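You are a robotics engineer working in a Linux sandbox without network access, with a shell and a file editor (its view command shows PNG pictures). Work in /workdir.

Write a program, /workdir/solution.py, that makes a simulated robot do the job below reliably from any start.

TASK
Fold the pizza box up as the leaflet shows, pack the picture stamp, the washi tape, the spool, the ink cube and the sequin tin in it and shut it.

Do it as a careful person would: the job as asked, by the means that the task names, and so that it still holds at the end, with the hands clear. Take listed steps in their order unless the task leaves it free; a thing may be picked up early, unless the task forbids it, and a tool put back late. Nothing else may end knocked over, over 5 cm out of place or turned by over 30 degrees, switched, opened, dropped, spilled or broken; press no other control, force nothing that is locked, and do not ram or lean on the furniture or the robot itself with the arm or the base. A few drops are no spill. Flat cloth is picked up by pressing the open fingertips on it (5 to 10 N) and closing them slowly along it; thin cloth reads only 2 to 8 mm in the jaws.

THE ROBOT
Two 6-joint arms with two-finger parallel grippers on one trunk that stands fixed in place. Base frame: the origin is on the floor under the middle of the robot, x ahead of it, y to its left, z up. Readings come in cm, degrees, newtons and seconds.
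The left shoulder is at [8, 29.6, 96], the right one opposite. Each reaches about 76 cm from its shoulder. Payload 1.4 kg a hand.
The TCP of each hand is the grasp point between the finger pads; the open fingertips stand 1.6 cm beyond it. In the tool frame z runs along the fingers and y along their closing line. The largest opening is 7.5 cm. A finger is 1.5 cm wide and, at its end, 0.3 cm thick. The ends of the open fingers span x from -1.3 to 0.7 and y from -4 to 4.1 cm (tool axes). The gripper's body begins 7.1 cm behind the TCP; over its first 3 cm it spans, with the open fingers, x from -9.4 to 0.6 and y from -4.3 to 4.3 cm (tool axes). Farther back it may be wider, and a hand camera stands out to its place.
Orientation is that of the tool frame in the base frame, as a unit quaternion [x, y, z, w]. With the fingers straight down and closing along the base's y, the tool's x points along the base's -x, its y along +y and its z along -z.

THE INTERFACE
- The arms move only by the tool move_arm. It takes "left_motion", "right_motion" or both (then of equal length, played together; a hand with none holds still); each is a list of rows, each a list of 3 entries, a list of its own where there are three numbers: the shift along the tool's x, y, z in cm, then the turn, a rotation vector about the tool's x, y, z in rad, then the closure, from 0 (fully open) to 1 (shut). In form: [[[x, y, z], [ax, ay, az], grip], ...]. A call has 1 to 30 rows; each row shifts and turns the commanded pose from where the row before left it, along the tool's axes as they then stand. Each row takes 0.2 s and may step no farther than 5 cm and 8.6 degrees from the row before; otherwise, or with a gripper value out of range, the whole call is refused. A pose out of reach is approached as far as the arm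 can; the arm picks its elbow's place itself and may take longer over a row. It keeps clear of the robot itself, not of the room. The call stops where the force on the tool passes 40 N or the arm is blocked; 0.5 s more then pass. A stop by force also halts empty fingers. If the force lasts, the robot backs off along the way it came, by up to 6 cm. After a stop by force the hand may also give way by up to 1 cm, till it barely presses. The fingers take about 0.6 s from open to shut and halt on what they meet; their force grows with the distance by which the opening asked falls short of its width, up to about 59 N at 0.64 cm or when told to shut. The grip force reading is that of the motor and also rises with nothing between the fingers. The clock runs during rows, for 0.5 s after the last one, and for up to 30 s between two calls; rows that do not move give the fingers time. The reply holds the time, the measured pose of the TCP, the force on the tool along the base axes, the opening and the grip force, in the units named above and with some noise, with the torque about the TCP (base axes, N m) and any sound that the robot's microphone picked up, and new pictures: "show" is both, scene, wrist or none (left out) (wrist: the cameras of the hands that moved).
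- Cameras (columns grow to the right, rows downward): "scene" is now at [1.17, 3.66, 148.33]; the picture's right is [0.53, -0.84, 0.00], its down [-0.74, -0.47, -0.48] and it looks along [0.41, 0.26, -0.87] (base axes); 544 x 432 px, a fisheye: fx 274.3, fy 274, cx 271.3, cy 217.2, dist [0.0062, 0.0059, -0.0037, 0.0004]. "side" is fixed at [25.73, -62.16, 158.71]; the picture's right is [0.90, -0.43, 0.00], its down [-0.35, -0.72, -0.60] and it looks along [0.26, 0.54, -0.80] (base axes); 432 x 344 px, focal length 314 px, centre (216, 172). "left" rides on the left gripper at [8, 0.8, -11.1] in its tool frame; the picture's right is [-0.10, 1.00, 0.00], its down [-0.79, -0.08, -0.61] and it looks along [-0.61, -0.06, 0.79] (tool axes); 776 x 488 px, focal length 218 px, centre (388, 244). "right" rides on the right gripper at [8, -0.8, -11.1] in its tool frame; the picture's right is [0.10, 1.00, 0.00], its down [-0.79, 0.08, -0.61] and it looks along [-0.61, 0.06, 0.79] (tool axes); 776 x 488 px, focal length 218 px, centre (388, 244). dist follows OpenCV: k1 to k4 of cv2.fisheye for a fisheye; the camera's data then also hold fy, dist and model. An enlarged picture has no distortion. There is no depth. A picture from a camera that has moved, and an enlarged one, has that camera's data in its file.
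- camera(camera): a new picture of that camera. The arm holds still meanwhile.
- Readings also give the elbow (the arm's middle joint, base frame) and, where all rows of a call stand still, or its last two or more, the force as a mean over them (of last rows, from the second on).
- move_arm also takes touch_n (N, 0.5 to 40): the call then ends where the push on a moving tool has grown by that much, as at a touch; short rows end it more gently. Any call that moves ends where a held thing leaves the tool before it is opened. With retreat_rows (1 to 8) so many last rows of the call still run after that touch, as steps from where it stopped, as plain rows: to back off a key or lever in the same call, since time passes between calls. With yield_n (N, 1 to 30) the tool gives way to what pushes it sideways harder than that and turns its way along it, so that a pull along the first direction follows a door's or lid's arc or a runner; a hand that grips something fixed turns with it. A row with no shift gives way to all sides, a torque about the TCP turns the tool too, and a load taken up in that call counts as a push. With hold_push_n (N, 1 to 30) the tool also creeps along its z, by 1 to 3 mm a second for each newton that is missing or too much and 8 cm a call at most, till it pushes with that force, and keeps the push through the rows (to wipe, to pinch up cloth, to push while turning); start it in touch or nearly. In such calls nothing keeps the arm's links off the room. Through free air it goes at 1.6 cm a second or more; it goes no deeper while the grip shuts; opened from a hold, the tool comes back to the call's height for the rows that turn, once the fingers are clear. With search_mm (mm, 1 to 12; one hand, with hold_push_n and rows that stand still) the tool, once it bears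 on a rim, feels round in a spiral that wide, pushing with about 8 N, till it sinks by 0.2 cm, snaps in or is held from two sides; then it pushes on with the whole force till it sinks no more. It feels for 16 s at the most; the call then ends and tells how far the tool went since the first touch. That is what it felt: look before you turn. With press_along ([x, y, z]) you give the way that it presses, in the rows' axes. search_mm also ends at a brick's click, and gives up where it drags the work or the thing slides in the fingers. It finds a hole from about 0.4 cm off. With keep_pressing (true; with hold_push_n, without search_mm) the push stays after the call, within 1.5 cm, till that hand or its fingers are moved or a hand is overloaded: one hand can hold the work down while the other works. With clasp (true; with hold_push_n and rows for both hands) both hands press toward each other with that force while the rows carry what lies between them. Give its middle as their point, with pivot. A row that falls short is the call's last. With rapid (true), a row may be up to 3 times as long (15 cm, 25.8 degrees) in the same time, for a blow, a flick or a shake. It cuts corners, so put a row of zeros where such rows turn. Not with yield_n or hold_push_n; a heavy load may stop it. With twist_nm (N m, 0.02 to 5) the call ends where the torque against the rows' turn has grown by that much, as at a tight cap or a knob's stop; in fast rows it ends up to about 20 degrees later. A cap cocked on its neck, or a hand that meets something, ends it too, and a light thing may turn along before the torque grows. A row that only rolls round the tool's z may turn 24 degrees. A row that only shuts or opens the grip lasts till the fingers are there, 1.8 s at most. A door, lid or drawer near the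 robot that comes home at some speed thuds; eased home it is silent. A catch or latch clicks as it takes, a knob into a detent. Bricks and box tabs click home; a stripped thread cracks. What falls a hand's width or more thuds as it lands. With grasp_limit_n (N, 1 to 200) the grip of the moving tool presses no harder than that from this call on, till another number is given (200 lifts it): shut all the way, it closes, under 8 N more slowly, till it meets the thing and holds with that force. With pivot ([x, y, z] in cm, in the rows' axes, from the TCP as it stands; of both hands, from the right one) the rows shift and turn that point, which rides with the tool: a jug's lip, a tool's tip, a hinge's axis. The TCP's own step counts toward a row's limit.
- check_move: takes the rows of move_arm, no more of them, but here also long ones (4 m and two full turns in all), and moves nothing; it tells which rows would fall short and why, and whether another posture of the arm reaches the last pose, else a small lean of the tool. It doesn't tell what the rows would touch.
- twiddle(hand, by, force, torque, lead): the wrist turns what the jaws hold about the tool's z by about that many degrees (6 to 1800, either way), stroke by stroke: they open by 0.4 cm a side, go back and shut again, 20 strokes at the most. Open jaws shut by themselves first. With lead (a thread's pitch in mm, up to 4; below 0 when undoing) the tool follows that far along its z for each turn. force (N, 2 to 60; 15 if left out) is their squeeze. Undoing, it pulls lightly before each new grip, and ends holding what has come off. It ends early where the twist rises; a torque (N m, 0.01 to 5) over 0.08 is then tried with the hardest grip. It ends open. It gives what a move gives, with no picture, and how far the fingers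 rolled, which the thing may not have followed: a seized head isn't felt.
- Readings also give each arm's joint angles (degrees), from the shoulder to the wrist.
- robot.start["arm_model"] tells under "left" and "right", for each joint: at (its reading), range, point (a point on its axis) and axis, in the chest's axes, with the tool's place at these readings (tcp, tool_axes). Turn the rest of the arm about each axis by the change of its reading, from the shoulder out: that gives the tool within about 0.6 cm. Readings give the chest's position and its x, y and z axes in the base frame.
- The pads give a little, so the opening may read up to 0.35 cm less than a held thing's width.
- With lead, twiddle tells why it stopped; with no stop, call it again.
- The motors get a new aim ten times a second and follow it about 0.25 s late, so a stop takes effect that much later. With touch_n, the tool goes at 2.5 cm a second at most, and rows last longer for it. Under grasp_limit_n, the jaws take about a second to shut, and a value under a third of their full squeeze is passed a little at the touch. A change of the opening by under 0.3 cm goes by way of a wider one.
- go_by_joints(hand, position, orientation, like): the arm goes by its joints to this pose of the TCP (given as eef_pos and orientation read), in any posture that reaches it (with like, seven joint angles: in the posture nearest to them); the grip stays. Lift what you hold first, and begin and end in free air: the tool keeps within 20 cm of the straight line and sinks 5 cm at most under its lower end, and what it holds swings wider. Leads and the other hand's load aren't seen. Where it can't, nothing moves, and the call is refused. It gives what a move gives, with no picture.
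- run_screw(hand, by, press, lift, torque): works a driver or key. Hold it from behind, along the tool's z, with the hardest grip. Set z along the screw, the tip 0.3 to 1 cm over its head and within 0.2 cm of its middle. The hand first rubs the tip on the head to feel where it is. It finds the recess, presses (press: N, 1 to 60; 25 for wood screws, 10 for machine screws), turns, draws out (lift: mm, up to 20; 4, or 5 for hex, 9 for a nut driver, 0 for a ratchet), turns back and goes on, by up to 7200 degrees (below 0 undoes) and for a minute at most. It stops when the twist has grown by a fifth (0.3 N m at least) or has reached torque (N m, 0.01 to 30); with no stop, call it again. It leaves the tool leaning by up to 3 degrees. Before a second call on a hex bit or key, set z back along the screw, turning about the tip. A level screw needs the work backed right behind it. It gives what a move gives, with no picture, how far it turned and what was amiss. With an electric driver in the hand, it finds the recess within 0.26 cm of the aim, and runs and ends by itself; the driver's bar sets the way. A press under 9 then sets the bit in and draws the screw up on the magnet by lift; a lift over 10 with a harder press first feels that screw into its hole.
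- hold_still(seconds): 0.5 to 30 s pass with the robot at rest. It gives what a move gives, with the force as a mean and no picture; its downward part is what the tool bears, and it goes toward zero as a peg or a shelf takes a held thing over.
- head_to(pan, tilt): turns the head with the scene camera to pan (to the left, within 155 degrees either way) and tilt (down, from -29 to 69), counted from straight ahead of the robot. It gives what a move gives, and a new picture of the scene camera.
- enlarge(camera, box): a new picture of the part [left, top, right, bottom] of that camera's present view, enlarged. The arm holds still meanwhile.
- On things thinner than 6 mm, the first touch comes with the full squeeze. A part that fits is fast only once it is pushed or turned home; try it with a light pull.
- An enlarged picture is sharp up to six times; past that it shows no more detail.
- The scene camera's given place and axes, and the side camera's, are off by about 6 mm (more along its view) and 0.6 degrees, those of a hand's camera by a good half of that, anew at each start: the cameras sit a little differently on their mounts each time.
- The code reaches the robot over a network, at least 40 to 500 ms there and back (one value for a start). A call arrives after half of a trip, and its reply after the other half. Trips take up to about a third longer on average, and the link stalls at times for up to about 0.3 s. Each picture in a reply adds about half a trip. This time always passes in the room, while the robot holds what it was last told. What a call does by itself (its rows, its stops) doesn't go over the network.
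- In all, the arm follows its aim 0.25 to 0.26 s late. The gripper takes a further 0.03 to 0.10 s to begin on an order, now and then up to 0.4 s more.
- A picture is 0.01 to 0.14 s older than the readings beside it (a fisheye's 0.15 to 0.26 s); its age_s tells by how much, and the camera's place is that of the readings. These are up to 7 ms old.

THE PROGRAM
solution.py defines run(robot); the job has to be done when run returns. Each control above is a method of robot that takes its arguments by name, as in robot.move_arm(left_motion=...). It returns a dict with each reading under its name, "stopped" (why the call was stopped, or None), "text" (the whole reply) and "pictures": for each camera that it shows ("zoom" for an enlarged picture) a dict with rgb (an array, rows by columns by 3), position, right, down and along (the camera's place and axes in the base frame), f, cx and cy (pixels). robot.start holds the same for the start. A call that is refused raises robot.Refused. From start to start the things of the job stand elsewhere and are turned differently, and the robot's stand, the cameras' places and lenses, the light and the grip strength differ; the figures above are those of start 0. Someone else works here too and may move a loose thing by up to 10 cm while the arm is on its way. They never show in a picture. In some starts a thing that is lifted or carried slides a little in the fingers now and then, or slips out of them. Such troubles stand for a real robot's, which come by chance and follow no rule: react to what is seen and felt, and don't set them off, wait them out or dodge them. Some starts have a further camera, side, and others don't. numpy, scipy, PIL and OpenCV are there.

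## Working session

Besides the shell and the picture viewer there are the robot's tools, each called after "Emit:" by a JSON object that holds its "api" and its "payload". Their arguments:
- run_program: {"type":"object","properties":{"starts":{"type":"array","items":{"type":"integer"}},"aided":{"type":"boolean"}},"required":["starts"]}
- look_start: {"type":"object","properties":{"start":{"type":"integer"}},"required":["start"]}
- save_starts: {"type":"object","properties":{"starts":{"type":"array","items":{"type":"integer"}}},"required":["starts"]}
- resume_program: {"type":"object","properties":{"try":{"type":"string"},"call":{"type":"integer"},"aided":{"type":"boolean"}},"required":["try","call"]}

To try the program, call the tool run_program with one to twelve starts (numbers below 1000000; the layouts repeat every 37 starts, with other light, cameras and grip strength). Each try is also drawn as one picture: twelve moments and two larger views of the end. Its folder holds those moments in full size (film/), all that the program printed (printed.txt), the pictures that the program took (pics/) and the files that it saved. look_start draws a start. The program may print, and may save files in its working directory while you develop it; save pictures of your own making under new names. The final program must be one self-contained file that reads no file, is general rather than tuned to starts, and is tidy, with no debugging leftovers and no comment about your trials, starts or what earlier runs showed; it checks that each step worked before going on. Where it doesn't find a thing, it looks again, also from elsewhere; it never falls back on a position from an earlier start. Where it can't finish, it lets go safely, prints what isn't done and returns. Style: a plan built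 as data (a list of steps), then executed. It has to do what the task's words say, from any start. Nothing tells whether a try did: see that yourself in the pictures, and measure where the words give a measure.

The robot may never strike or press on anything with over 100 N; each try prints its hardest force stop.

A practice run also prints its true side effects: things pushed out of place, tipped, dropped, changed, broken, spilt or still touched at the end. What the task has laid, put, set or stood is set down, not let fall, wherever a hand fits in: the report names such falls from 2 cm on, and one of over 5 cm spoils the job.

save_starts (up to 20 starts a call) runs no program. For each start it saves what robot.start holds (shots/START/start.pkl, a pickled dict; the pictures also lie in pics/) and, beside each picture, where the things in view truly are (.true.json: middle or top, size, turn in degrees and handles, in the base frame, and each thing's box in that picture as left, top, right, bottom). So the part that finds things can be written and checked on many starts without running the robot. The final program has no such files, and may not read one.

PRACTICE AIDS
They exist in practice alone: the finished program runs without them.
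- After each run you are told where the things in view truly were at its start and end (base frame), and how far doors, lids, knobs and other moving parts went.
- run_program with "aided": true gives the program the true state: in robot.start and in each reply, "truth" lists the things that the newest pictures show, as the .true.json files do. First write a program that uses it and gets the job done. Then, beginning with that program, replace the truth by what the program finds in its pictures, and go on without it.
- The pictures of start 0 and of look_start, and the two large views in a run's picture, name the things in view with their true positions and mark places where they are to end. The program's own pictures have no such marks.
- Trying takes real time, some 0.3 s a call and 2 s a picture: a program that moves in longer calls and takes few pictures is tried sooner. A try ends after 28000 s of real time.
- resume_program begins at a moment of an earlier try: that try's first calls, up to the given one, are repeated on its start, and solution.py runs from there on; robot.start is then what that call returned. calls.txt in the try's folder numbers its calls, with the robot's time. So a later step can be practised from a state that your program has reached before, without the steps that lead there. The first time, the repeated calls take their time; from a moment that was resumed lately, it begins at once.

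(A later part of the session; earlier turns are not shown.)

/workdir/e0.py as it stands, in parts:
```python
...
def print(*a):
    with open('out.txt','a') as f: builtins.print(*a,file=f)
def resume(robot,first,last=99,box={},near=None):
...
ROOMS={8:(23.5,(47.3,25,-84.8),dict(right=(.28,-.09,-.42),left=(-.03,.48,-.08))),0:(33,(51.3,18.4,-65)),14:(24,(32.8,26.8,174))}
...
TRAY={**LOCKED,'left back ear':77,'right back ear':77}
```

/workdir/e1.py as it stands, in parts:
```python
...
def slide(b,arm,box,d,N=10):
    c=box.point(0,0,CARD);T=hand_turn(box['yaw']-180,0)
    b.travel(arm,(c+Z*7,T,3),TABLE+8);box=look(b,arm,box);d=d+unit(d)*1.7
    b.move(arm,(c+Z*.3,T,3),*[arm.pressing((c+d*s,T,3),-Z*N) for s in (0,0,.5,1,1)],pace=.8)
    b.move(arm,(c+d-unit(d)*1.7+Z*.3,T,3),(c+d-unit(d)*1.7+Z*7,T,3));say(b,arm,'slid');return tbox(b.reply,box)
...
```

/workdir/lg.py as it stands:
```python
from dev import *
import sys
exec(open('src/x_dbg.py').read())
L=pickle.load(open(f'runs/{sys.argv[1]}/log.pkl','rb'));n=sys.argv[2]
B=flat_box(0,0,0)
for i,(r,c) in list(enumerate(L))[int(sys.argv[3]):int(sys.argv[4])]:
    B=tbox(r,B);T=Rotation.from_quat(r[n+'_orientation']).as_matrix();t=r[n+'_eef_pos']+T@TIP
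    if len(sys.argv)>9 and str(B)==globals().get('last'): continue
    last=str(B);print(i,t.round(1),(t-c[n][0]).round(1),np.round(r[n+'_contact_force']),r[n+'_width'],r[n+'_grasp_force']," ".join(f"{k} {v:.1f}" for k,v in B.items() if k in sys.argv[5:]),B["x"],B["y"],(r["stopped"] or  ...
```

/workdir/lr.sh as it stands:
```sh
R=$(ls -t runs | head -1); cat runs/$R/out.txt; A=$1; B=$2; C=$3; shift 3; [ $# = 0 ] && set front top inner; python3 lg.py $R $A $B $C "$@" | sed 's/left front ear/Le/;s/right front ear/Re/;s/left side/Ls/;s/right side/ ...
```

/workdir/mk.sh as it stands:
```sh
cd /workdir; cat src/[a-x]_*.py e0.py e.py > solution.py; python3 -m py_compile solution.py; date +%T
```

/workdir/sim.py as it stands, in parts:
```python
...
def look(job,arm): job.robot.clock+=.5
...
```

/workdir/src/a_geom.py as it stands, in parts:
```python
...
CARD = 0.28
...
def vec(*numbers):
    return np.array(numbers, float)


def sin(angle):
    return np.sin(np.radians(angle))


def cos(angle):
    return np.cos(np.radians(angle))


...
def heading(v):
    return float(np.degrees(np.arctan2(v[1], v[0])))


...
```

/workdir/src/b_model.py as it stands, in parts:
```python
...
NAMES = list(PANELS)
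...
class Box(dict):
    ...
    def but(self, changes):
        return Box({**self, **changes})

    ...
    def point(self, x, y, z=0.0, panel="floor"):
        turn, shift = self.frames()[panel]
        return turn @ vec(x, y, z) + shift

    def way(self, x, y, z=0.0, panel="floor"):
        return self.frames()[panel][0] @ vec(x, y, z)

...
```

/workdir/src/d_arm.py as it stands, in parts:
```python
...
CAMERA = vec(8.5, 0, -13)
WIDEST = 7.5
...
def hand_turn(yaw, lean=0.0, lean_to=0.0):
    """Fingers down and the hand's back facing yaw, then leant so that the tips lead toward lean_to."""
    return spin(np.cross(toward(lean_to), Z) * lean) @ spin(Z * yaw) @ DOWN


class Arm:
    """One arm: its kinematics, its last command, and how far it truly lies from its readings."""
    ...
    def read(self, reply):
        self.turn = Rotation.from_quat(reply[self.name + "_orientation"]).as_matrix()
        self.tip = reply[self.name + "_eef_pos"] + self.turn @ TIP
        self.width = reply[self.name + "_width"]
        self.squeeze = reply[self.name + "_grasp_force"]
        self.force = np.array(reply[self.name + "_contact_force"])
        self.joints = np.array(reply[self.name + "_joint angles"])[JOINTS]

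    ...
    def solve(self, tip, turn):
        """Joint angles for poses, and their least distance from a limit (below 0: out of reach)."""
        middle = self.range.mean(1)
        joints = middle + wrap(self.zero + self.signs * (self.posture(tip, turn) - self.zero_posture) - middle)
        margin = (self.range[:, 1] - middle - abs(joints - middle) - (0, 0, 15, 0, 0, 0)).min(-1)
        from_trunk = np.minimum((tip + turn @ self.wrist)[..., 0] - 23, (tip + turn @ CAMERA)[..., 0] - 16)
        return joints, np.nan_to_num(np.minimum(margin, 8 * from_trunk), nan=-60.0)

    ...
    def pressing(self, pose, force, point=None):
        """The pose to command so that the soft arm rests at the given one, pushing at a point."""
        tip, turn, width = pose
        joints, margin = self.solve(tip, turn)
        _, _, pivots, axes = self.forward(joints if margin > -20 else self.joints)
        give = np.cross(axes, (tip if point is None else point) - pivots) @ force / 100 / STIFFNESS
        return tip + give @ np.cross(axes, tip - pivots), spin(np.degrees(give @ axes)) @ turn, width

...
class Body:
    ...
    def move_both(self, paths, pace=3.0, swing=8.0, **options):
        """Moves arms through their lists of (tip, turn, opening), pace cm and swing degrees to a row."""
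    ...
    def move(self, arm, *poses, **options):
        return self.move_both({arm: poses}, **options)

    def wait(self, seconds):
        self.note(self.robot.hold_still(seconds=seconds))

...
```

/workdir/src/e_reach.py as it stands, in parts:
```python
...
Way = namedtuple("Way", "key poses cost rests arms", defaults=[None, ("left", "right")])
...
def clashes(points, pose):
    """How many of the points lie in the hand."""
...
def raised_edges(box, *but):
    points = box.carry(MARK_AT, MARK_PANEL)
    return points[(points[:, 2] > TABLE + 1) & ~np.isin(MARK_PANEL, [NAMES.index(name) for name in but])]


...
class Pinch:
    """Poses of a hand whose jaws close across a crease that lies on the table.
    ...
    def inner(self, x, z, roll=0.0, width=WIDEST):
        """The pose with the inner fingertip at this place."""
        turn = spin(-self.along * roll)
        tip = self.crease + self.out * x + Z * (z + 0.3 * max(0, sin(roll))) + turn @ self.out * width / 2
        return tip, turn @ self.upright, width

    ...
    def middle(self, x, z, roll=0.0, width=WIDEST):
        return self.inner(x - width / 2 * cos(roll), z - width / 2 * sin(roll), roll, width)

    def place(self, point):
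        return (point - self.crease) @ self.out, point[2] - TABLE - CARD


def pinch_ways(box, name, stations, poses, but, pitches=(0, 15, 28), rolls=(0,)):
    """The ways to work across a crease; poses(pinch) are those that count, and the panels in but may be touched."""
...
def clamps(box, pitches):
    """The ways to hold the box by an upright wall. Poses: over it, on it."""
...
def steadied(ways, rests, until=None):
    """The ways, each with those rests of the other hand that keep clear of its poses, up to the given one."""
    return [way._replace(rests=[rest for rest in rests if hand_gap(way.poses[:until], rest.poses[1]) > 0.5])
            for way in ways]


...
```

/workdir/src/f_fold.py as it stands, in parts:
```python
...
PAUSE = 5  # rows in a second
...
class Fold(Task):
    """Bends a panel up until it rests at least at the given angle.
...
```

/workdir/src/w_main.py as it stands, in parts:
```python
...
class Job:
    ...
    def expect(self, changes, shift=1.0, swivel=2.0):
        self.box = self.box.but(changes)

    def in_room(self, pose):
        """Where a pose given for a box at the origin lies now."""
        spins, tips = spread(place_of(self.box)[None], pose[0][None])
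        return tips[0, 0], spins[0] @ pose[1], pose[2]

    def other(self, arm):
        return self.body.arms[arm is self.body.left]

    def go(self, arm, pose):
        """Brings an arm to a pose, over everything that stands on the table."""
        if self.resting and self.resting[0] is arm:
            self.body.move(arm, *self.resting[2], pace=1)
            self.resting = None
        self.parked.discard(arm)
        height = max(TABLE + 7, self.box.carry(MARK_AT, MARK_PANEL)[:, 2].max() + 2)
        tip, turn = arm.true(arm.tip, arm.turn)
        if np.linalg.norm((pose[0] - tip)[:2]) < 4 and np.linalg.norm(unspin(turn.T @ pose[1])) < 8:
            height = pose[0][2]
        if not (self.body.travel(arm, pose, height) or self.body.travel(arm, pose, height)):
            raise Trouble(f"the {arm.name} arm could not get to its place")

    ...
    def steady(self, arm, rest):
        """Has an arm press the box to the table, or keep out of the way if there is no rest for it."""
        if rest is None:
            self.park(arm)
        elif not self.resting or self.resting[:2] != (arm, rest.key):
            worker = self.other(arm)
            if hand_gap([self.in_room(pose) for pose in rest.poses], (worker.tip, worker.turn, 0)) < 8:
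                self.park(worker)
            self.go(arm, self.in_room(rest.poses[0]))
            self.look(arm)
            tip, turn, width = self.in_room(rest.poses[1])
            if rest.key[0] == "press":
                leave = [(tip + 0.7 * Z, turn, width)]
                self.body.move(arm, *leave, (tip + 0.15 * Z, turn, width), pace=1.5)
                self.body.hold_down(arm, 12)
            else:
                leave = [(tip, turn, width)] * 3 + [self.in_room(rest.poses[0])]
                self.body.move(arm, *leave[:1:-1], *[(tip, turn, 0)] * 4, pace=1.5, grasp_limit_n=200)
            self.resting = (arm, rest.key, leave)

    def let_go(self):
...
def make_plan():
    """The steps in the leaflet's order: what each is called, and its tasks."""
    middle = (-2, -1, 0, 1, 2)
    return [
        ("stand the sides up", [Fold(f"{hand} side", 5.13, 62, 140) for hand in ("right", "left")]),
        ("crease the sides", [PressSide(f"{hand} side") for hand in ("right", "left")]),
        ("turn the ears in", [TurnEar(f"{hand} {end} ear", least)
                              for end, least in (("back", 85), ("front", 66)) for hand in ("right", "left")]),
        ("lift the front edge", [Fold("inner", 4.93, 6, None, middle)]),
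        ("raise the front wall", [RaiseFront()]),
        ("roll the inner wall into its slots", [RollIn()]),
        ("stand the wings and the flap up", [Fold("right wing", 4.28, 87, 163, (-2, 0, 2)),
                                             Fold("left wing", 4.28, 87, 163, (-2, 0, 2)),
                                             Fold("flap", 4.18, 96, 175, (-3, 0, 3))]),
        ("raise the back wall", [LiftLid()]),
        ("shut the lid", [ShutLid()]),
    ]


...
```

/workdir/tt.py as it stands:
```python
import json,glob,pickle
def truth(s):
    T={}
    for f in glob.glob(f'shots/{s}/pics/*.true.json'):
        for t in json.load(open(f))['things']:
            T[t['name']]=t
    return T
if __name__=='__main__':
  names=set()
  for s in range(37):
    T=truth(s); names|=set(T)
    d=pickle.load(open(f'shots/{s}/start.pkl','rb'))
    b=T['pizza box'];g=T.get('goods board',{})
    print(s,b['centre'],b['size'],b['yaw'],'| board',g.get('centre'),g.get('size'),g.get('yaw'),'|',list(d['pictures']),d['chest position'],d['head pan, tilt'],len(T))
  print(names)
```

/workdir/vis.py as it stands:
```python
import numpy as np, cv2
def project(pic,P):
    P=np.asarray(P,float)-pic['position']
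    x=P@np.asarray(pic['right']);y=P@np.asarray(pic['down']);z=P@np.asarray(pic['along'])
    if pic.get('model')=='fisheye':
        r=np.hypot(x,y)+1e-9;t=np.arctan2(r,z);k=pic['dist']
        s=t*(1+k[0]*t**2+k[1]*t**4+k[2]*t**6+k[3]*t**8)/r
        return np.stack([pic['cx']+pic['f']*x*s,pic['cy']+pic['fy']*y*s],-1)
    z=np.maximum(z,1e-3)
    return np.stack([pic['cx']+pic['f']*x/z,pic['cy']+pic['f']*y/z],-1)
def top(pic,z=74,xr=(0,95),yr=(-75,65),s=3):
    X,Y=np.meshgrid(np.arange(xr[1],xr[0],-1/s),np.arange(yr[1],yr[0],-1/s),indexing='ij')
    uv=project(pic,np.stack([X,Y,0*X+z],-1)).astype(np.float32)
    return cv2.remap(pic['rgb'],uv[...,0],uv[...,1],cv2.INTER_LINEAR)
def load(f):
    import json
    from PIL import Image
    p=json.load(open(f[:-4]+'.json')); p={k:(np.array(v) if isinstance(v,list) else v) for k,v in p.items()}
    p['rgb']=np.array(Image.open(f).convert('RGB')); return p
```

Emit:
{"api": "resume_program", "payload": {"try": "075_start8", "call": 478, "aided": true}}

```text
start 8: the program ran to its end; ended at 1041 s after 15 calls; force stops 3, the hardest at 47 N; side effects: swap box lid is still touched; swap box flap is still touched; swap box left dust is still touched; picture: runs/076_start8/film.png
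truly, at the start (base frame, cm): pizza box middle [39.3, -10.4, 74.1], turned 179.0 degrees; picture stamp middle [46.9, 28.5, 75.9], turned -79.0 degrees; pizza box inside top [39.3, -10.6, 74.3], turned 179.0 degrees; washi tape middle [56.1, 29.5, 75.7], turned -85.0 degrees; spool middle [52.2, 21.7, 76.3], turned -85.0 degrees; ink cube middle [42.6, 20.6, 75.8], turned -94.0 degrees; sequin tin middle [37.8, 27.6, 75.9], turned -85.0 degrees; pizza box right side middle [28.6, -10.2, 74.1], turned to -0.0 degrees (shut 90.0, open 0.0); pizza box right front ear middle [28.9, 1.1, 74.1], turned to -0.0 degrees (shut 90.0, open 0.0); pizza box front wall middle [39.6, 0.8, 74.1], turned to -0.0 degrees (shut 90.0, open 0.0); pizza box wall top middle [39.6, 3.7, 74.1], turned to -0.0 degrees (shut 90.0, open 0.0); pizza box right back ear middle [28.4, -21.4, 74.1], turned to 0.0 degrees (shut 90.0, open 0.0); pizza box inner wall middle [39.7, 6.6, 74.1], turned to -0.0 degrees (shut 90.0, open 0.0); pizza box back wall middle [39.1, -21.6, 74.1], turned to -0.0 degrees (shut 90.0, open 0.0); pizza box left side middle [50.0, -10.6, 74.1], turned to -0.0 degrees (shut 90.0, open 0.0); pizza box left front ear middle [50.3, 0.6, 74.1], turned to -0.0 degrees (shut 90.0, open 0.0)
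truly, at the end (base frame, cm): pizza box middle [33.8, 8.5, 74.1], turned 169.0 degrees; picture stamp middle [47.2, 29.1, 75.9], turned -81.0 degrees; pizza box inside top [33.8, 8.4, 74.3], turned 169.0 degrees; washi tape middle [56.4, 29.8, 75.7], turned -87.0 degrees; spool middle [52.2, 22.1, 76.3], turned -87.0 degrees; ink cube middle [42.6, 21.4, 75.8], turned -96.0 degrees; sequin tin middle [38.0, 28.5, 75.9], turned -87.0 degrees; pizza box lid middle [32.9, 4.0, 86.3], turned to 29.0 degrees (shut 90.0, open 0.0); pizza box lid flap middle [33.7, 8.2, 91.3], turned to 144.8 degrees (shut 90.0, open 0.0); pizza box right lid wing middle [25.9, 7.3, 85.7], turned to 94.5 degrees (shut 90.0, open 0.0); pizza box left lid wing middle [40.8, 4.4, 85.7], turned to 89.7 degrees (shut 90.0, open 0.0); pizza box back wall middle [32.2, 0.1, 76.7], turned to 90.5 degrees (shut 90.0, open 0.0); pizza box left back ear middle [37.5, -0.5, 76.7], turned to 91.8 degrees (shut 90.0, open 0.0); pizza box right back ear middle [27.0, 1.5, 76.7], turned to 92.0 degrees (shut 90.0, open 0.0); pizza box left side middle [41.8, 7.0, 76.7], turned to 89.2 degrees (shut 90.0, open 0.0); pizza box right side middle [25.8, 10.1, 76.7], turned to 89.5 degrees (shut 90.0, open 0.0)
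truly, parts that move: pizza box right side turns from 90 (shut) to 0 (open) degrees: -0 at the start, -0 to 90.2 on the way, 89.5 at the end; pizza box right front ear turns from 90 (shut) to 0 (open) degrees: -0 at the start, -0 to 90 on the way, 89.6 at the end; pizza box front wall turns from 90 (shut) to 0 (open) degrees: -0 at the start, -0 to 90.5 on the way, 89.4 at the end; pizza box wall top turns from 90 (shut) to 0 (open) degrees: -0 at the start, -0 to 89.7 on the way, 86.4 at the end; pizza box right back ear turns from 90 (shut) to 0 (open) degrees: 0 at the start, 0 to 162.2 on the way, 92 at the end; pizza box inner wall turns from 90 (shut) to 0 (open) degrees: -0 at the start, -0 to 93.1 on the way, 92.8 at the end; pizza box back wall turns from 90 (shut) to 0 (open) degrees: -0 at the start, -0.2 to 90.6 on the way, 90.5 at the end; pizza box left side turns from 90 (shut) to 0 (open) degrees: -0 at the start, -0 to 89.8 on the way, 89.2 at the end
```

```bash
cd /workdir && sh lr.sh right 0 60 back lid flap "left wing" "right wing" yaw | tail -n +2
```

```text
  !! 1 None ['right hand out of reach, approached as far as the arm can: row 1 (row 1: the arm would meet the othe']
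  !! 9 stopped in row 4 (right hand): the force []
  !! 10 stopped in row 7 (right hand): the force []
  !! 11 stopped in row 7 (right hand): the force []
0 [33.7 6.2 91.3] [0. 0. 1.5] [-3. -4. 0.] 7.53 0.2 yaw 169.0 back 0.0 lid 19.3 flap 103.2 right wing 94.5 left wing 89.7 33.9 7.5 
1 [33.8 6.2 91.4] [0. 0. 0.] [-2. -3. 1.] 7.53 0.0 yaw 170.0 back 90.5 lid 19.3 flap 103.2 right wing 94.5 left wing 89.7 33.9 7.6 
2 [33.9 6.3 87.1] [0.1 0.1 0.1] [-1. -0. 2.] 7.53 0.0 yaw 170.0 back 90.5 lid 24.8 flap 120.6 right wing 94.5 left wing 89.7 34.0 8.4 
4 [33.8 6.3 85.5] [0. 0.2 0.5] [ 5. 3. 11.] 7.53 0.0 yaw 170.0 back 90.6 lid 30.7 flap 137.0 right wing 94.5 left wing 89.7 34.0 8.4 
5 [33.8 6.3 85.5] [0. 0.2 0.5] [ 5. 3. 11.] 7.53 0.0 yaw 170.0 back 90.6 lid 30.7 flap 136.9 right wing 94.5 left wing 89.7 34.0 8.4 
6 [33.6 6.2 85.1] [-0.2 0. 1.6] [ 2. -2. 29.] 7.54 0.2 yaw 170.0 back 90.6 lid 30.6 flap 137.0 right wing 94.5 left wing 89.7 34.0 8.4 
7 [33.5 6.2 85.1] [-0.2 0. 1.6] [ 1. -2. 29.] 7.54 0.3 yaw 170.0 back 90.6 lid 30.5 flap 137.2 right wing 94.5 left wing 89.7 34.0 8.5 
8 [33.3 6.1 85.3] [-0.4 -0. 5.3] [-1. -2. 12.] 7.53 0.3 yaw 170.0 back 90.5 lid 29.2 flap 138.4 right wing 94.5 left wing 89.7 33.9 8.5 !
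9 [33.1 5.9 85.1] [-0.7 -0.2 4.6] [-2. -2. 11.] 7.53 0.2 yaw 169.0 back 90.5 lid 28.2 flap 143.4 right wing 94.5 left wing 89.7 33.8 8.5 !
10 [33. 5.9 85.1] [-0.7 -0.3 3.6] [ 1. -3. 14.] 7.54 0.4 yaw 169.0 back 90.5 lid 27.9 flap 145.1 right wing 94.5 left wing 89.6 33.8 8.5 !
11 [32.8 5.7 84.1] [-0.9 -0.4 1.1] [ 4. -3. 32.] 7.54 0.1 yaw 169.0 back 90.6 lid 28.4 flap 145.3 right wing 94.5 left wing 89.6 33.8 8.5 
12 [33.1 6. 85. ] [-0.6 -0.1 -0. ] [-2. -4. 9.] 7.53 0.5 yaw 169.0 back 90.5 lid 29.0 flap 144.8 right wing 94.5 left wing 89.7 33.8 8.5 
```

```bash
cd /workdir
cat > e.py <<'E'
def main(robot):
    job=resume(robot,7,7,near=ROOMS[8],box={**TRAY,'flap':103,'left wing':90,'right wing':95,'back':12})
    b=job.body;L,R=b.arms;box=job.box
    print(box)
    R.error=vec(0,.1,-.2,-1.5,-1,.3)
    L.command=(L.tip,L.turn,0)
    flip=1 if (R.turn[:,0]@Pinch(box,'back',0,1,0,0).upright[:,0])>0 else -1
    pinch=Pinch(box,'back',0,flip,0,0)
    def sw(s):
        lid=np.interp(s,(12,50,100,180),(0,10,10,90));return box.but({'back':s-lid,'lid':lid})
    def at(s):
        lean=np.interp(s,(110,160),(-42,-12))
        if s<62:
            x,z=pinch.place(sw(s).point(0,30.07,0,'lid'));return pinch.middle(x-3.5*cos(62)+.3,z-3.5*sin(62),lean,0)
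        r=np.interp(s,(95,120,135,150,180),(12.8,11,10,9.3,9))
        x,z=pinch.place(sw(s).point(0,13.78+r,-.2,'lid'))
        return pinch.middle(x,z,lean,0)
    x,z=pinch.place(box.point(0,30.07,0,'lid'))
    b.move(R,pinch.middle(x+3,z+6,-42,0),pinch.middle(x+1.5,.4,-42,0),pinch.middle(x-1.5,.4,-42,0),pace=1,grasp_limit_n=200,show='scene')
    for s in (20,50,80,110):
        b.move(R,*[at(s+d) for d in (-20,-10,0,10) if s+d>15],pace=.8,show='scene')
    l,LT=L.tip.copy(),L.turn.copy()
    b.move(L,*[(l,LT,2.5)]*4,(l+2.7*Z,LT,2.5),(l+3.5*Z+box.way(0,-5),LT,2.5),(l+9*Z+box.way(0,-14),LT,7.5),pace=1.5,show='both')
    for s in (135,150,158,164,170,174,177,180):
        if not b.move(R,at(s),pace=.5,show='scene') or R.force[2]>15: break
        robot.camera(camera='left')
    b.move(R,R.pressing(at(s),-8*Z),pace=.4,show='scene')
    b.wait(10)
    for s in (178,174,168,160,150):
        b.move(R,at(s),pace=.5,show='scene')
    robot.camera(camera='left')
E
sh mk.sh
```

```text
18:53:04
```

Emit:
{"api": "resume_program", "payload": {"try": "075_start8", "call": 468, "aided": true}}

```text
start 8: the program ran to its end; ended at 1041 s after 31 calls; force stops 0; side effects: swap box lid is still touched; picture: runs/077_start8/film.png
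truly, at the start (base frame, cm): pizza box middle [39.3, -10.4, 74.1], turned 179.0 degrees; picture stamp middle [46.9, 28.5, 75.9], turned -79.0 degrees; pizza box inside top [39.3, -10.6, 74.3], turned 179.0 degrees; washi tape middle [56.1, 29.5, 75.7], turned -85.0 degrees; spool middle [52.2, 21.7, 76.3], turned -85.0 degrees; ink cube middle [42.6, 20.6, 75.8], turned -94.0 degrees; sequin tin middle [37.8, 27.6, 75.9], turned -85.0 degrees; pizza box right side middle [28.6, -10.2, 74.1], turned to -0.0 degrees (shut 90.0, open 0.0); pizza box right front ear middle [28.9, 1.1, 74.1], turned to -0.0 degrees (shut 90.0, open 0.0); pizza box front wall middle [39.6, 0.8, 74.1], turned to -0.0 degrees (shut 90.0, open 0.0); pizza box wall top middle [39.6, 3.7, 74.1], turned to -0.0 degrees (shut 90.0, open 0.0); pizza box right back ear middle [28.4, -21.4, 74.1], turned to 0.0 degrees (shut 90.0, open 0.0); pizza box inner wall middle [39.7, 6.6, 74.1], turned to -0.0 degrees (shut 90.0, open 0.0); pizza box back wall middle [39.1, -21.6, 74.1], turned to -0.0 degrees (shut 90.0, open 0.0); pizza box left side middle [50.0, -10.6, 74.1], turned to -0.0 degrees (shut 90.0, open 0.0); pizza box left front ear middle [50.3, 0.6, 74.1], turned to -0.0 degrees (shut 90.0, open 0.0)
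truly, at the end (base frame, cm): pizza box middle [34.1, 7.8, 74.1], turned 170.0 degrees; picture stamp middle [47.0, 28.6, 75.9], turned -79.0 degrees; pizza box inside top [34.1, 7.6, 74.3], turned 170.0 degrees; washi tape middle [56.2, 29.6, 75.7], turned -85.0 degrees; spool middle [52.2, 21.9, 76.3], turned -85.0 degrees; ink cube middle [42.6, 20.8, 75.8], turned -94.0 degrees; sequin tin middle [37.8, 27.9, 75.9], turned -85.0 degrees; pizza box lid middle [33.7, 5.3, 83.8], turned to 63.1 degrees (shut 90.0, open 0.0); pizza box lid flap middle [34.9, 12.7, 86.4], turned to 102.9 degrees (shut 90.0, open 0.0); pizza box right lid wing middle [26.5, 7.9, 82.3], turned to 94.5 degrees (shut 90.0, open 0.0); pizza box left lid wing middle [41.5, 5.4, 82.3], turned to 89.7 degrees (shut 90.0, open 0.0); pizza box back wall middle [32.6, -1.1, 76.7], turned to 83.0 degrees (shut 90.0, open 0.0); pizza box right back ear middle [27.5, 0.4, 76.7], turned to 89.2 degrees (shut 90.0, open 0.0); pizza box left back ear middle [38.0, -1.3, 76.7], turned to 89.5 degrees (shut 90.0, open 0.0); pizza box right side middle [26.1, 9.2, 76.7], turned to 89.7 degrees (shut 90.0, open 0.0); pizza box left side middle [42.2, 6.4, 76.7], turned to 89.7 degrees (shut 90.0, open 0.0)
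truly, parts that move: pizza box right side turns from 90 (shut) to 0 (open) degrees: -0 at the start, -0 to 90.2 on the way, 89.7 at the end; pizza box right front ear turns from 90 (shut) to 0 (open) degrees: -0 at the start, -0 to 90 on the way, 90 at the end; pizza box front wall turns from 90 (shut) to 0 (open) degrees: -0 at the start, -0 to 90.5 on the way, 90.5 at the end; pizza box wall top turns from 90 (shut) to 0 (open) degrees: -0 at the start, -0 to 89.7 on the way, 87 at the end; pizza box right back ear turns from 90 (shut) to 0 (open) degrees: 0 at the start, 0 to 162.2 on the way, 89.2 at the end; pizza box inner wall turns from 90 (shut) to 0 (open) degrees: -0 at the start, -0 to 93.1 on the way, 92.3 at the end; pizza box back wall turns from 90 (shut) to 0 (open) degrees: -0 at the start, -0.2 to 90.5 on the way, 83 at the end; pizza box left side turns from 90 (shut) to 0 (open) degrees: -0 at the start, -0 to 89.8 on the way, 89.7 at the end
```

```bash
cd /workdir && sh lr.sh right 0 60 back lid flap "left wing" "right wing" yaw | tail -n +2
```

```text
  !! 1 None ['right hand out of reach, approached as far as the arm can: row 13 (row 13: the arm would meet the ro']
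0 [ 27.6 -24.6 77.3] [-0.7 -3.2 2.4] [-0. -0. 2.] 0.0 41.4 yaw 169.0 back 0.0 lid -1.4 flap 103.2 right wing 94.5 left wing 0.0 33.7 6.4 
1 [ 29. -20.6 80.5] [ 0.3 -1.2 -1. ] [ -1. -11. 1.] 0.0 40.5 yaw 170.0 back 0.0 lid 0.5 flap 103.2 right wing 94.5 left wing 0.0 34.0 7.6 
2 [ 30.1 -12.3 89.4] [-0. -0.1 0.2] [-0. -4. 1.] 0.0 40.4 yaw 170.0 back 0.0 lid 14.8 flap 103.2 right wing 94.5 left wing 0.0 34.0 7.2 
3 [31.7 -3.6 92.1] [-0.1 -0.2 -0.1] [-3. -2. -1.] 0.0 41.0 yaw 171.0 back 0.0 lid 11.3 flap 103.2 right wing 94.5 left wing 0.0 34.0 7.2 
4 [33.1 2.9 89.3] [ 0.1 -0. 0.2] [-4. -3. 1.] 0.0 40.9 yaw 170.0 back 0.0 lid 24.8 flap 103.2 right wing 94.5 left wing 89.7 34.0 7.2 
5 [33.1 2.9 89.4] [0.1 0. 0.2] [-3. -2. 2.] 0.0 41.0 yaw 170.0 back 90.5 lid 22.3 flap 103.2 right wing 94.5 left wing 89.7 34.1 7.7 
6 [33.4 4.6 87.1] [0. 0.1 0.4] [5. 2. 0.] 0.0 40.4 yaw 170.0 back 90.5 lid 36.7 flap 103.2 right wing 94.5 left wing 89.7 34.1 7.8 
7 [33.6 5.6 84.7] [0.1 0.1 0.3] [-4. -3. 1.] 0.0 40.7 yaw 170.0 back 90.5 lid 52.4 flap 103.1 right wing 94.5 left wing 89.7 34.1 7.8 
8 [33.8 6.2 83.4] [0.1 0.1 0.2] [-3. -3. 1.] 0.0 41.1 yaw 170.0 back 90.5 lid 62.0 flap 103.1 right wing 94.5 left wing 89.7 34.1 7.8 
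9 [33.7 6.4 82.7] [0. 0.1 0.3] [1. 1. 2.] 0.0 40.4 yaw 170.0 back 90.5 lid 68.1 flap 103.1 right wing 94.5 left wing 89.7 34.1 7.8 
10 [33.8 6.6 81.8] [0.1 0. 0.4] [-0. -1. 3.] 0.0 40.7 yaw 170.0 back 90.5 lid 74.3 flap 103.1 right wing 94.5 left wing 89.7 34.1 7.8 
11 [33.9 6.7 81.1] [0.1 0.1 0.4] [ 1. -1. 2.] 0.0 40.5 yaw 170.0 back 90.5 lid 79.2 flap 103.1 right wing 94.5 left wing 89.7 34.1 7.8 
12 [33.9 6.8 80.5] [0.1 0.2 0.3] [-4. -4. 2.] 0.0 41.0 yaw 170.0 back 90.5 lid 83.6 flap 103.0 right wing 94.5 left wing 89.7 34.1 7.8 
13 [33.9 6.8 80.2] [0.2 0.1 0.4] [ 1. -0. 2.] 0.0 40.7 yaw 170.0 back 90.5 lid 86.3 flap 103.0 right wing 94.5 left wing 89.7 34.1 7.8 
14 [34. 6.4 79.4] [0.3 0.6 0.5] [2. 1. 4.] 0.0 40.5 yaw 170.0 back 89.5 lid 92.8 flap 102.9 right wing 94.5 left wing 89.7 34.1 7.7 
15 [34. 6.4 79.4] [0.3 0.6 0.5] [0. 1. 2.] 0.0 41.0 yaw 170.0 back 89.3 lid 93.4 flap 102.9 right wing 94.5 left wing 89.7 34.1 7.7 
16 [33.8 6.5 80.2] [ 0.1 -0.1 0.1] [ 3. 3. -2.] 0.0 41.4 yaw 170.0 back 88.2 lid 89.4 flap 102.9 right wing 94.5 left wing 89.7 34.1 7.7 
17 [33.8 6.4 80.9] [ 0. -0.2 0.2] [ 6. 6. -1.] 0.0 41.0 yaw 170.0 back 87.1 lid 85.1 flap 102.9 right wing 94.5 left wing 89.7 34.1 7.7 
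18 [33.8 6.3 81.7] [ 0.1 -0.2 -0. ] [ 1. 1. -1.] 0.0 40.1 yaw 170.0 back 86.4 lid 80.1 flap 102.9 right wing 94.5 left wing 89.7 34.1 7.7 
19 [33.6 6.1 83. ] [-0. -0.1 0.1] [ 2. 2. -1.] 0.0 41.1 yaw 170.0 back 85.2 lid 72.2 flap 102.9 right wing 94.5 left wing 89.7 34.1 7.8 
20 [33.5 5.4 84.6] [-0. -0.1 0.2] [ 4. 4. -0.] 0.0 40.2 yaw 170.0 back 83.0 lid 63.1 flap 102.9 right wing 94.5 left wing 89.7 34.1 7.8 
```

```bash
cd /workdir
python3 - <<'E'
import pickle
L=pickle.load(open('runs/077_start8/log.pkl','rb'))
r=L[0][0];print([l for l in r['text'].split('\n') if 'reach' in l],r['right_joint angles'],r['right_elbow'])
from dev import *
t,T,_=L[0][1]['right']
a=Arm('right',pickle.load(open('shots/8/start.pkl','rb')));a.read(r)
print(a.tip,a.tip+a.turn@CAMERA,a.tip+a.turn@a.wrist,a.solve(a.tip,a.turn),a.wrist)
print(t,t+T@CAMERA,t+T@a.wrist,a.solve(t,T))
import glob,re
for f in sorted(glob.glob('runs/*/log.pkl')):
    for r,c in pickle.load(open(f,'rb')):
        for l in r['text'].split('\n'):
            if 'would meet the ro' in l:
                a=Arm(l.split()[0],pickle.load(open('shots/8/start.pkl','rb')));a.read(r)
                print(f[5:17],a.name,a.tip.round(0),(a.tip+a.turn@CAMERA).round(0),(a.tip+a.turn@a.wrist).round(0),a.joints.round(0),l[-40:])
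E
```

```text
["right hand out of reach, approached as far as the arm can: row 13 (row 13: the arm would meet the robot's body; short by 0.5 cm and 0.0 degrees)"] [-18.2, 25.7, 0.0, 138.6, 23.2, 47.2, -9.2] [18.72, -34.37, 119.61]
[ 27.58 -24.62  77.32] [ 17.68 -31.7   86.96] [ 29.68 -37.8   90.48] (array([-18.26,  25.83, 138.45,  23.28,  47.21,  -9.24]), np.float64(13.43088820799369)) [ -4.4   -0.   -18.23]
[ 28.32 -21.39  74.88] [ 18.45 -28.51  84.53] [ 30.47 -34.56  88.05] (array([-10.58,  30.45, 140.93,   9.24,  46.71,   0.97]), np.float64(19.06731260293799))
022_start8/l right [ 21. -13.  83.] [ 22. -22.  96.] [ 21. -10. 102.] [ 53.   4. 132.  44.  87. -44.] s body; short by 1.8 cm and 1.0 degrees)
022_start8/l right [ 21. -13.  83.] [ 22. -22.  96.] [ 21. -10. 102.] [ 53.   4. 132.  44.  87. -44.] s body; short by 0.6 cm and 6.0 degrees)
022_start8/l right [ 21. -13.  83.] [ 22. -22.  96.] [ 21. -10. 102.] [ 53.   4. 132.  44.  87. -44.] s body; short by 0.5 cm and 2.0 degrees)
022_start8/l right [ 21. -14.  86.] [ 20. -22.  99.] [ 18. -10. 104.] [ 60.  -4. 134.  45.  95. -38.] s body; short by 0.7 cm and 0.0 degrees)
022_start8/l right [ 21. -14.  86.] [ 20. -22.  98.] [ 18. -10. 104.] [ 60.  -4. 134.  45.  95. -38.] s body; short by 0.5 cm and 2.0 degrees)
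024_start20/ right [ 24. -16.  76.] [ 25. -25.  89.] [ 23. -12.  94.] [ 48.  15. 141.  21.  92. -51.] s body; short by 0.4 cm and 4.0 degrees)
024_start20/ right [ 24. -16.  75.] [ 25. -24.  88.] [ 24. -12.  94.] [ 46.  18. 138.  24.  88. -52.] s body; short by 0.6 cm and 2.0 degrees)
024_start28/ right [ 22. -18.  83.] [ 23. -24.  97.] [ 20. -11. 100.] [ 53.   5. 134.  47.  98. -49.] s body; short by 3.2 cm and 0.0 degrees)
024_start28/ right [ 22. -18.  83.] [ 23. -24.  97.] [ 20. -11. 100.] [ 53.   5. 134.  47.  98. -49.] s body; short by 0.4 cm and 4.0 degrees)
024_start28/ right [ 22. -18.  82.] [ 24. -24.  96.] [ 21. -11. 100.] [ 51.   8. 133.  47.  94. -51.] s body; short by 0.5 cm and 1.0 degrees)
077_start8/l right [ 28. -25.  77.] [ 18. -32.  87.] [ 30. -38.  90.] [-18.  26. 139.  23.  47.  -9.] s body; short by 0.5 cm and 0.0 degrees)
```

```bash
cd /workdir && sed -i 's/(tip + turn @ CAMERA)\[..., 0\] - 16)/(tip + turn @ CAMERA)[..., 0] - 19)/' src/d_arm.py && cat > src/h_lid.py <<'E'
# The lid.


def swung(box, swing):
    """The box with its lid swung up from the table by this angle, shared out as the two creases take it."""
    lid = np.interp(swing, (12, 50, 100, 180), (0, 10, 10, 90))
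    return box.but({"back": swing - lid, "lid": lid})


def swing_of(box):
    return box["back"] + box["lid"]


class LiftLid(Task):
    """Lifts the lid and the back wall off the table by a wing, which pivots between the fingertips."""

    name = "back wall"
    HIGHEST = 54

    def done(self, job):
        return swing_of(job.box) > 8

    def grip(self, box, key, swing, z=0.0, width=0.0):
        hand, flip, pitch = key
        tip = swung(box, swing).point(7.69 if hand == "right" else -7.69, 25, 2.6, "lid")
        return tip + Z * z, Pinch(box, f"{hand} wing", 0, flip, pitch, 0).upright, width

    def ways(self, box):
        ways, now = [], swing_of(box)
        for key in product(("right", "left"), (1, -1), (0, 12, 25, 35)):
            poses = [self.grip(box, key, now, 6, WIDEST), *(self.grip(box, key, s) for s in (now, 30, self.HIGHEST))]
            if not clashes(raised_edges(swung(box, self.HIGHEST), f"{key[0]} wing"), poses[-1]):
                ways.append(Way(key, poses, 0.1 * key[2]))
        return steadied(ways, clamps(box, (0, 22, 36)))

    def attempt(self, job, arm, key):
        box, body, now, rest = job.box, job.body, swing_of(job.box), 20
        body.move(arm, self.grip(box, key, now, 4, 3), self.grip(box, key, now, 0, 3), grasp_limit_n=200)
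        body.move(arm, *[self.grip(box, key, now)] * 8, grasp_limit_n=9)
        body.move(arm, *(self.grip(box, key, swing) for swing in np.linspace(now, self.HIGHEST, 7)), pace=0.8)
        body.wait(8)
        body.move(arm, *(self.grip(box, key, swing) for swing in np.linspace(self.HIGHEST, rest, 6)), pace=1)
        body.move(arm, *[self.grip(box, key, rest, 0, 2.5)] * 4, self.grip(box, key, rest, 6, 2.5))
        job.expect({"back": rest - 4, "lid": 0})


class ShutLid(Task):
    """Slips the fingers under the lid's end and swings it over, while the other hand holds the front wall.

    Then one finger keeps the lid down and the other backs the box, and the hand at the front tucks the flap in.
    """

    name = "lid"
    AJAR = 154

    def done(self, job):
        return swing_of(job.box) > 168 and job.box["flap"] > 80

    @staticmethod
    def behind(box, pinch, swing):
        """The pose that has pushed the lid this far. Late on it sinks straight down, so that the box does not slide."""
        if swing < 62:
            x, z = pinch.place(swung(box, swing).point(0, 30.07, 0, "lid"))
            return pinch.middle(x - 3.5 * cos(62) + 0.3, z - 3.5 * sin(62), -42, 0)
        radius = min(12.8, 5.5 / sin(max(swing - 90, 10)))
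        return pinch.middle(*pinch.place(swung(box, swing).point(0, 13.78 + radius, -0.2, "lid")), -42, 0)

    @staticmethod
    def backing(box, pinch, swing, gap=0.0):
        """The pose with one fingertip on the lid and the other behind the back wall."""
        x, z = pinch.place(swung(box, swing).point(0, 19.3, -0.1, "lid"))
        span = vec(CARD / 2 + gap - x, 3.6 - z)
        return pinch.inner(x, z, heading(span), np.linalg.norm(span))

    @staticmethod
    def tucking(box, pinch, swing, flap, gap=0.0):
        x, z = pinch.place(swung(box, swing).but({"flap": flap}).point(0, 32.3, -0.3 - gap, "flap"))
        return pinch.middle(x, z, -35, 0)

    def ways(self, box):
        def poses(pinch):
            x, z = pinch.place(box.point(0, 30.07, 0, "lid"))
            return [pinch.middle(x + 2.5, z + 6, -42, 0), pinch.middle(x + 2, max(0, z - 6), -42, 0),
                    *(self.behind(box, pinch, swing) for swing in (60, 90, 120, 150)), self.backing(box, pinch, 176)]

        rests = []
        for rest in clamps(box, (0, 22, 36)):
            if rest.key[:2] == ("front", 0):
                pinch = Pinch(box, *rest.key)
                more = [pinch.middle(5, 11, -35, 0), self.tucking(box, pinch, 171, 105)]
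                rests.append(rest._replace(poses=rest.poses + more))
        return steadied(pinch_ways(box, "back", (0,), poses, NAMES), rests, 5)

    def attempt(self, job, arm, key):
        box, body, helper = job.box, job.body, job.other(arm)
        back, rest = Pinch(box, "back", *key), job.resting[1]
        x, z = back.place(box.point(0, 30.07, 0, "lid"))
        low = max(0.3, z - 6)
        body.move(arm, back.middle(x + 2, low, -42, 0), back.middle(x - 1.5, low, -42, 0),
                  *(self.behind(box, back, swing) for swing in np.linspace(swing_of(box) + 5, 122, 12)), pace=0.9)
        job.unsteady(helper, 2.7)
        body.move(helper, Pinch(box, *rest).middle(4, 6.5, -10, 2), Pinch(box, *rest).middle(5, 11, -35, WIDEST))
        job.expect({"back": 90, "lid": 28})
        job.look(helper)
        back = Pinch(job.box, "back", *key)
        body.move(arm, *(self.behind(job.box, back, swing) for swing in (130, 140, self.AJAR - 3)),
                  *[self.backing(job.box, back, self.AJAR, 0.6)] * 3, pace=0.6)
        job.expect({"lid": self.AJAR - 90})
        job.look(helper)
        self.tuck(job, arm, Pinch(job.box, "back", *key), helper, Pinch(job.box, *rest))

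    def tuck(self, job, arm, back, helper, front):
        box, body, swing = job.box, job.body, swing_of(job.box)
        lag = self.AJAR - swing
        body.move(arm, *[self.backing(box, back, self.AJAR, -0.1)] * 3, show='scene')
        body.move(helper, self.tucking(box, front, swing, box["flap"], 1.5))
        body.move(helper, *(self.tucking(box, front, swing, flap) for flap in (box["flap"], 90, 112)), pace=0.5, show='scene')
        for s in np.linspace(swing, 171, 5)[1:]:
            body.move_both({arm: [self.backing(box, back, s + lag, -0.1)], helper: [self.tucking(box, front, s, 112)]},
                           pace=0.4, show='both')
        body.move(helper, self.tucking(box, front, 170, 112, 2), front.middle(5, 11, -35, WIDEST), pace=1.5, show='both')
        body.move(arm, *[self.backing(box, back, 177 + lag, -0.1)] * 2 * PAUSE, pace=0.3, show='scene')
        clear = self.backing(box, back, 160, 1)
        body.move(arm, clear, (clear[0] + 6 * Z + 2 * back.out, *clear[1:]), pace=1, show='scene')
        job.expect({"back": 88, "lid": 88, "flap": 92})


class PressLid(Task):
    """Presses the lid down level with the walls."""

    name = "lid"

    def done(self, job):
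        return swing_of(job.box) > 178

    def ways(self, box):
        ways = []
        for yaw, lean in product(range(0, 360, 45), (0, 22, 36)):
            turn = hand_turn(box["yaw"] + yaw, lean, box["yaw"] + yaw)
            poses = [(box.point(0, -3, 5.39 + 0.6 * sin(lean) + z), turn, 5) for z in (7, 0)]
            ways.append(Way((yaw, lean), poses, 0.1 * lean + 3 * abs(cos(yaw))))
        return ways

    def attempt(self, job, arm, key):
        tip, turn, width = next(way for way in self.ways(job.box) if way.key == key).poses[1]
        job.body.move(arm, (tip + 3 * Z, turn, width), *[arm.pressing((tip, turn, width), -4 * Z)] * 4 * PAUSE,
                      (tip + Z, turn, width), pace=0.6)
        job.expect({"back": 88, "lid": 92, "flap": 90})


E
python3 - <<'E'
import re
s=open('/workdir/src/w_main.py').read()
s=s.replace('''        if self.resting and self.resting[0] is arm:
            self.body.move(arm, *self.resting[2], pace=1)
            self.resting = None
''','''        self.unsteady(arm)
''')
s=s.replace('''                leave = [(tip + 0.7 * Z, turn, width)]
                self.body.move(arm, *leave, (tip + 0.15 * Z, turn, width), pace=1.5)
''','''                self.body.move(arm, (tip + 0.7 * Z, turn, width), (tip + 0.15 * Z, turn, width), pace=1.5)
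''')
s=s.replace('''                leave = [(tip, turn, width)] * 3 + [self.in_room(rest.poses[0])]
                self.body.move(arm, *leave[:1:-1], *[(tip, turn, 0)] * 4, pace=1.5, grasp_limit_n=200)
            self.resting = (arm, rest.key, leave)
''','''                self.body.move(arm, self.in_room(rest.poses[0]), (tip, turn, width), *[(tip, turn, 0)] * 4, pace=1.5,
                               grasp_limit_n=200)
            self.resting = (arm, rest.key, (tip, turn, width))

    def unsteady(self, arm, height=4.3):
        """Takes an arm off the box, if it steadies it."""
        if self.resting and self.resting[0] is arm:
            _, key, (tip, turn, width) = self.resting
            self.resting = None
            if key[0] == "press":
                self.body.move(arm, (tip + 0.7 * Z, turn, width), pace=1)
            else:
                self.body.move(arm, *[(tip, turn, width)] * 3, (tip + height * Z, turn, width), pace=1)
''')
s=s.replace('Fold("flap", 4.18, 96, 175, (-3, 0, 3))','Fold("flap", 4.18, 55, 128, (-3, 0, 3))')
s=s.replace('''        ("shut the lid", [ShutLid()]),
''','''        ("shut the lid", [ShutLid()]),
        ("press the lid home", [PressLid()]),
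''')
open('/workdir/src/w_main.py','w').write(s)
E
python3 sim.py 8 14; python3 sim.py 8 | tail -12; grep -n "" runs/069_start8/out.txt | cut -c1-100
```

```text
8 cpu 14 clock 762 bad 0 ||lclc|||lc|||||
14 cpu 11 clock 715 bad 3 ||lc||||||||
shift left ('right side', 0, 1, 0, 0) [ 39. -10. 179.] [ 37.  -7. 179.]
shift left ('right side', 0, 1, 0, 0) [ 37.  -7. 179.] [ 39.  -7. 159.]
done: turn the ears in
done: lift the front edge
done: raise the front wall
shift left ('right side', 0, 1, 0, 0) [ 39.  -7. 159.] [ 37. -10. 179.]
done: roll the inner wall into its slots
done: stand the wings and the flap up
done: raise the back wall
done: shut the lid
done: press the lid home
8 cpu 15 clock 762 bad 0 
1: L0 c4/2 t566 r m0.6 x 38.0 y -9.9 yaw 160 front 89 top 90 inner 90 Rside 90 Rfear 90 Rbear 78 Lsi
2: L1 c13/10 t584 r m0.6 yaw 158 Lwing 15
3: L2 c19/15 t596 r m0.5 x 37.2 y -9.2 yaw 156 Lwing 25
4: L3 c28/23 t617 r m0.7 x 35.8 y -8.4 yaw 154 Lwing 19
5: L4 c34/28 t628 r m0.6 x 34.7 y -7.9 yaw 152 Lwing 26
6: L5 c43/36 t650 r m0.7 x 33.2 y -7.0 yaw 148 Lwing 19
7:shift right (0, -1, 0, 0) [ 33.  -7. 148.] [ 43.  -7. 148.]
8: L7 c52/43 t666 r m0.6 x 42.9
9: L8 c58/48 t678 r m0.6 y -6.5 Lwing 32
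10: L9 c67/56 t700 r m0.8 yaw 146 Lwing 90
11: L11 c78/65 t721 r m0.7 yaw 149 Rwing 19
12: L12 c84/70 t732 r m0.7 Rwing 36
13: L13 c93/78 t753 r m0.8 Rwing 84
14: L14 c101/85 t774 r m0.8 Rwing 95
15: L16 c112/94 t796 r m0.9 x 43.4 flap 20
16: L17 c118/99 t808 r m0.9 x 43.9 y -5.4 flap 33
17: L18 c127/107 t829 r m0.9 flap 88
18: L19 c135/114 t850 r m0.8 x 43.0 y -6.4 flap 103
19:done stand the wings and the flap up
```

```bash
cd /workdir && echo 'def main(robot): _run(robot)' > e.py && sh mk.sh && (nohup python3 sim.py > simall.txt 2>&1 &)
```

```text
19:09:27
```

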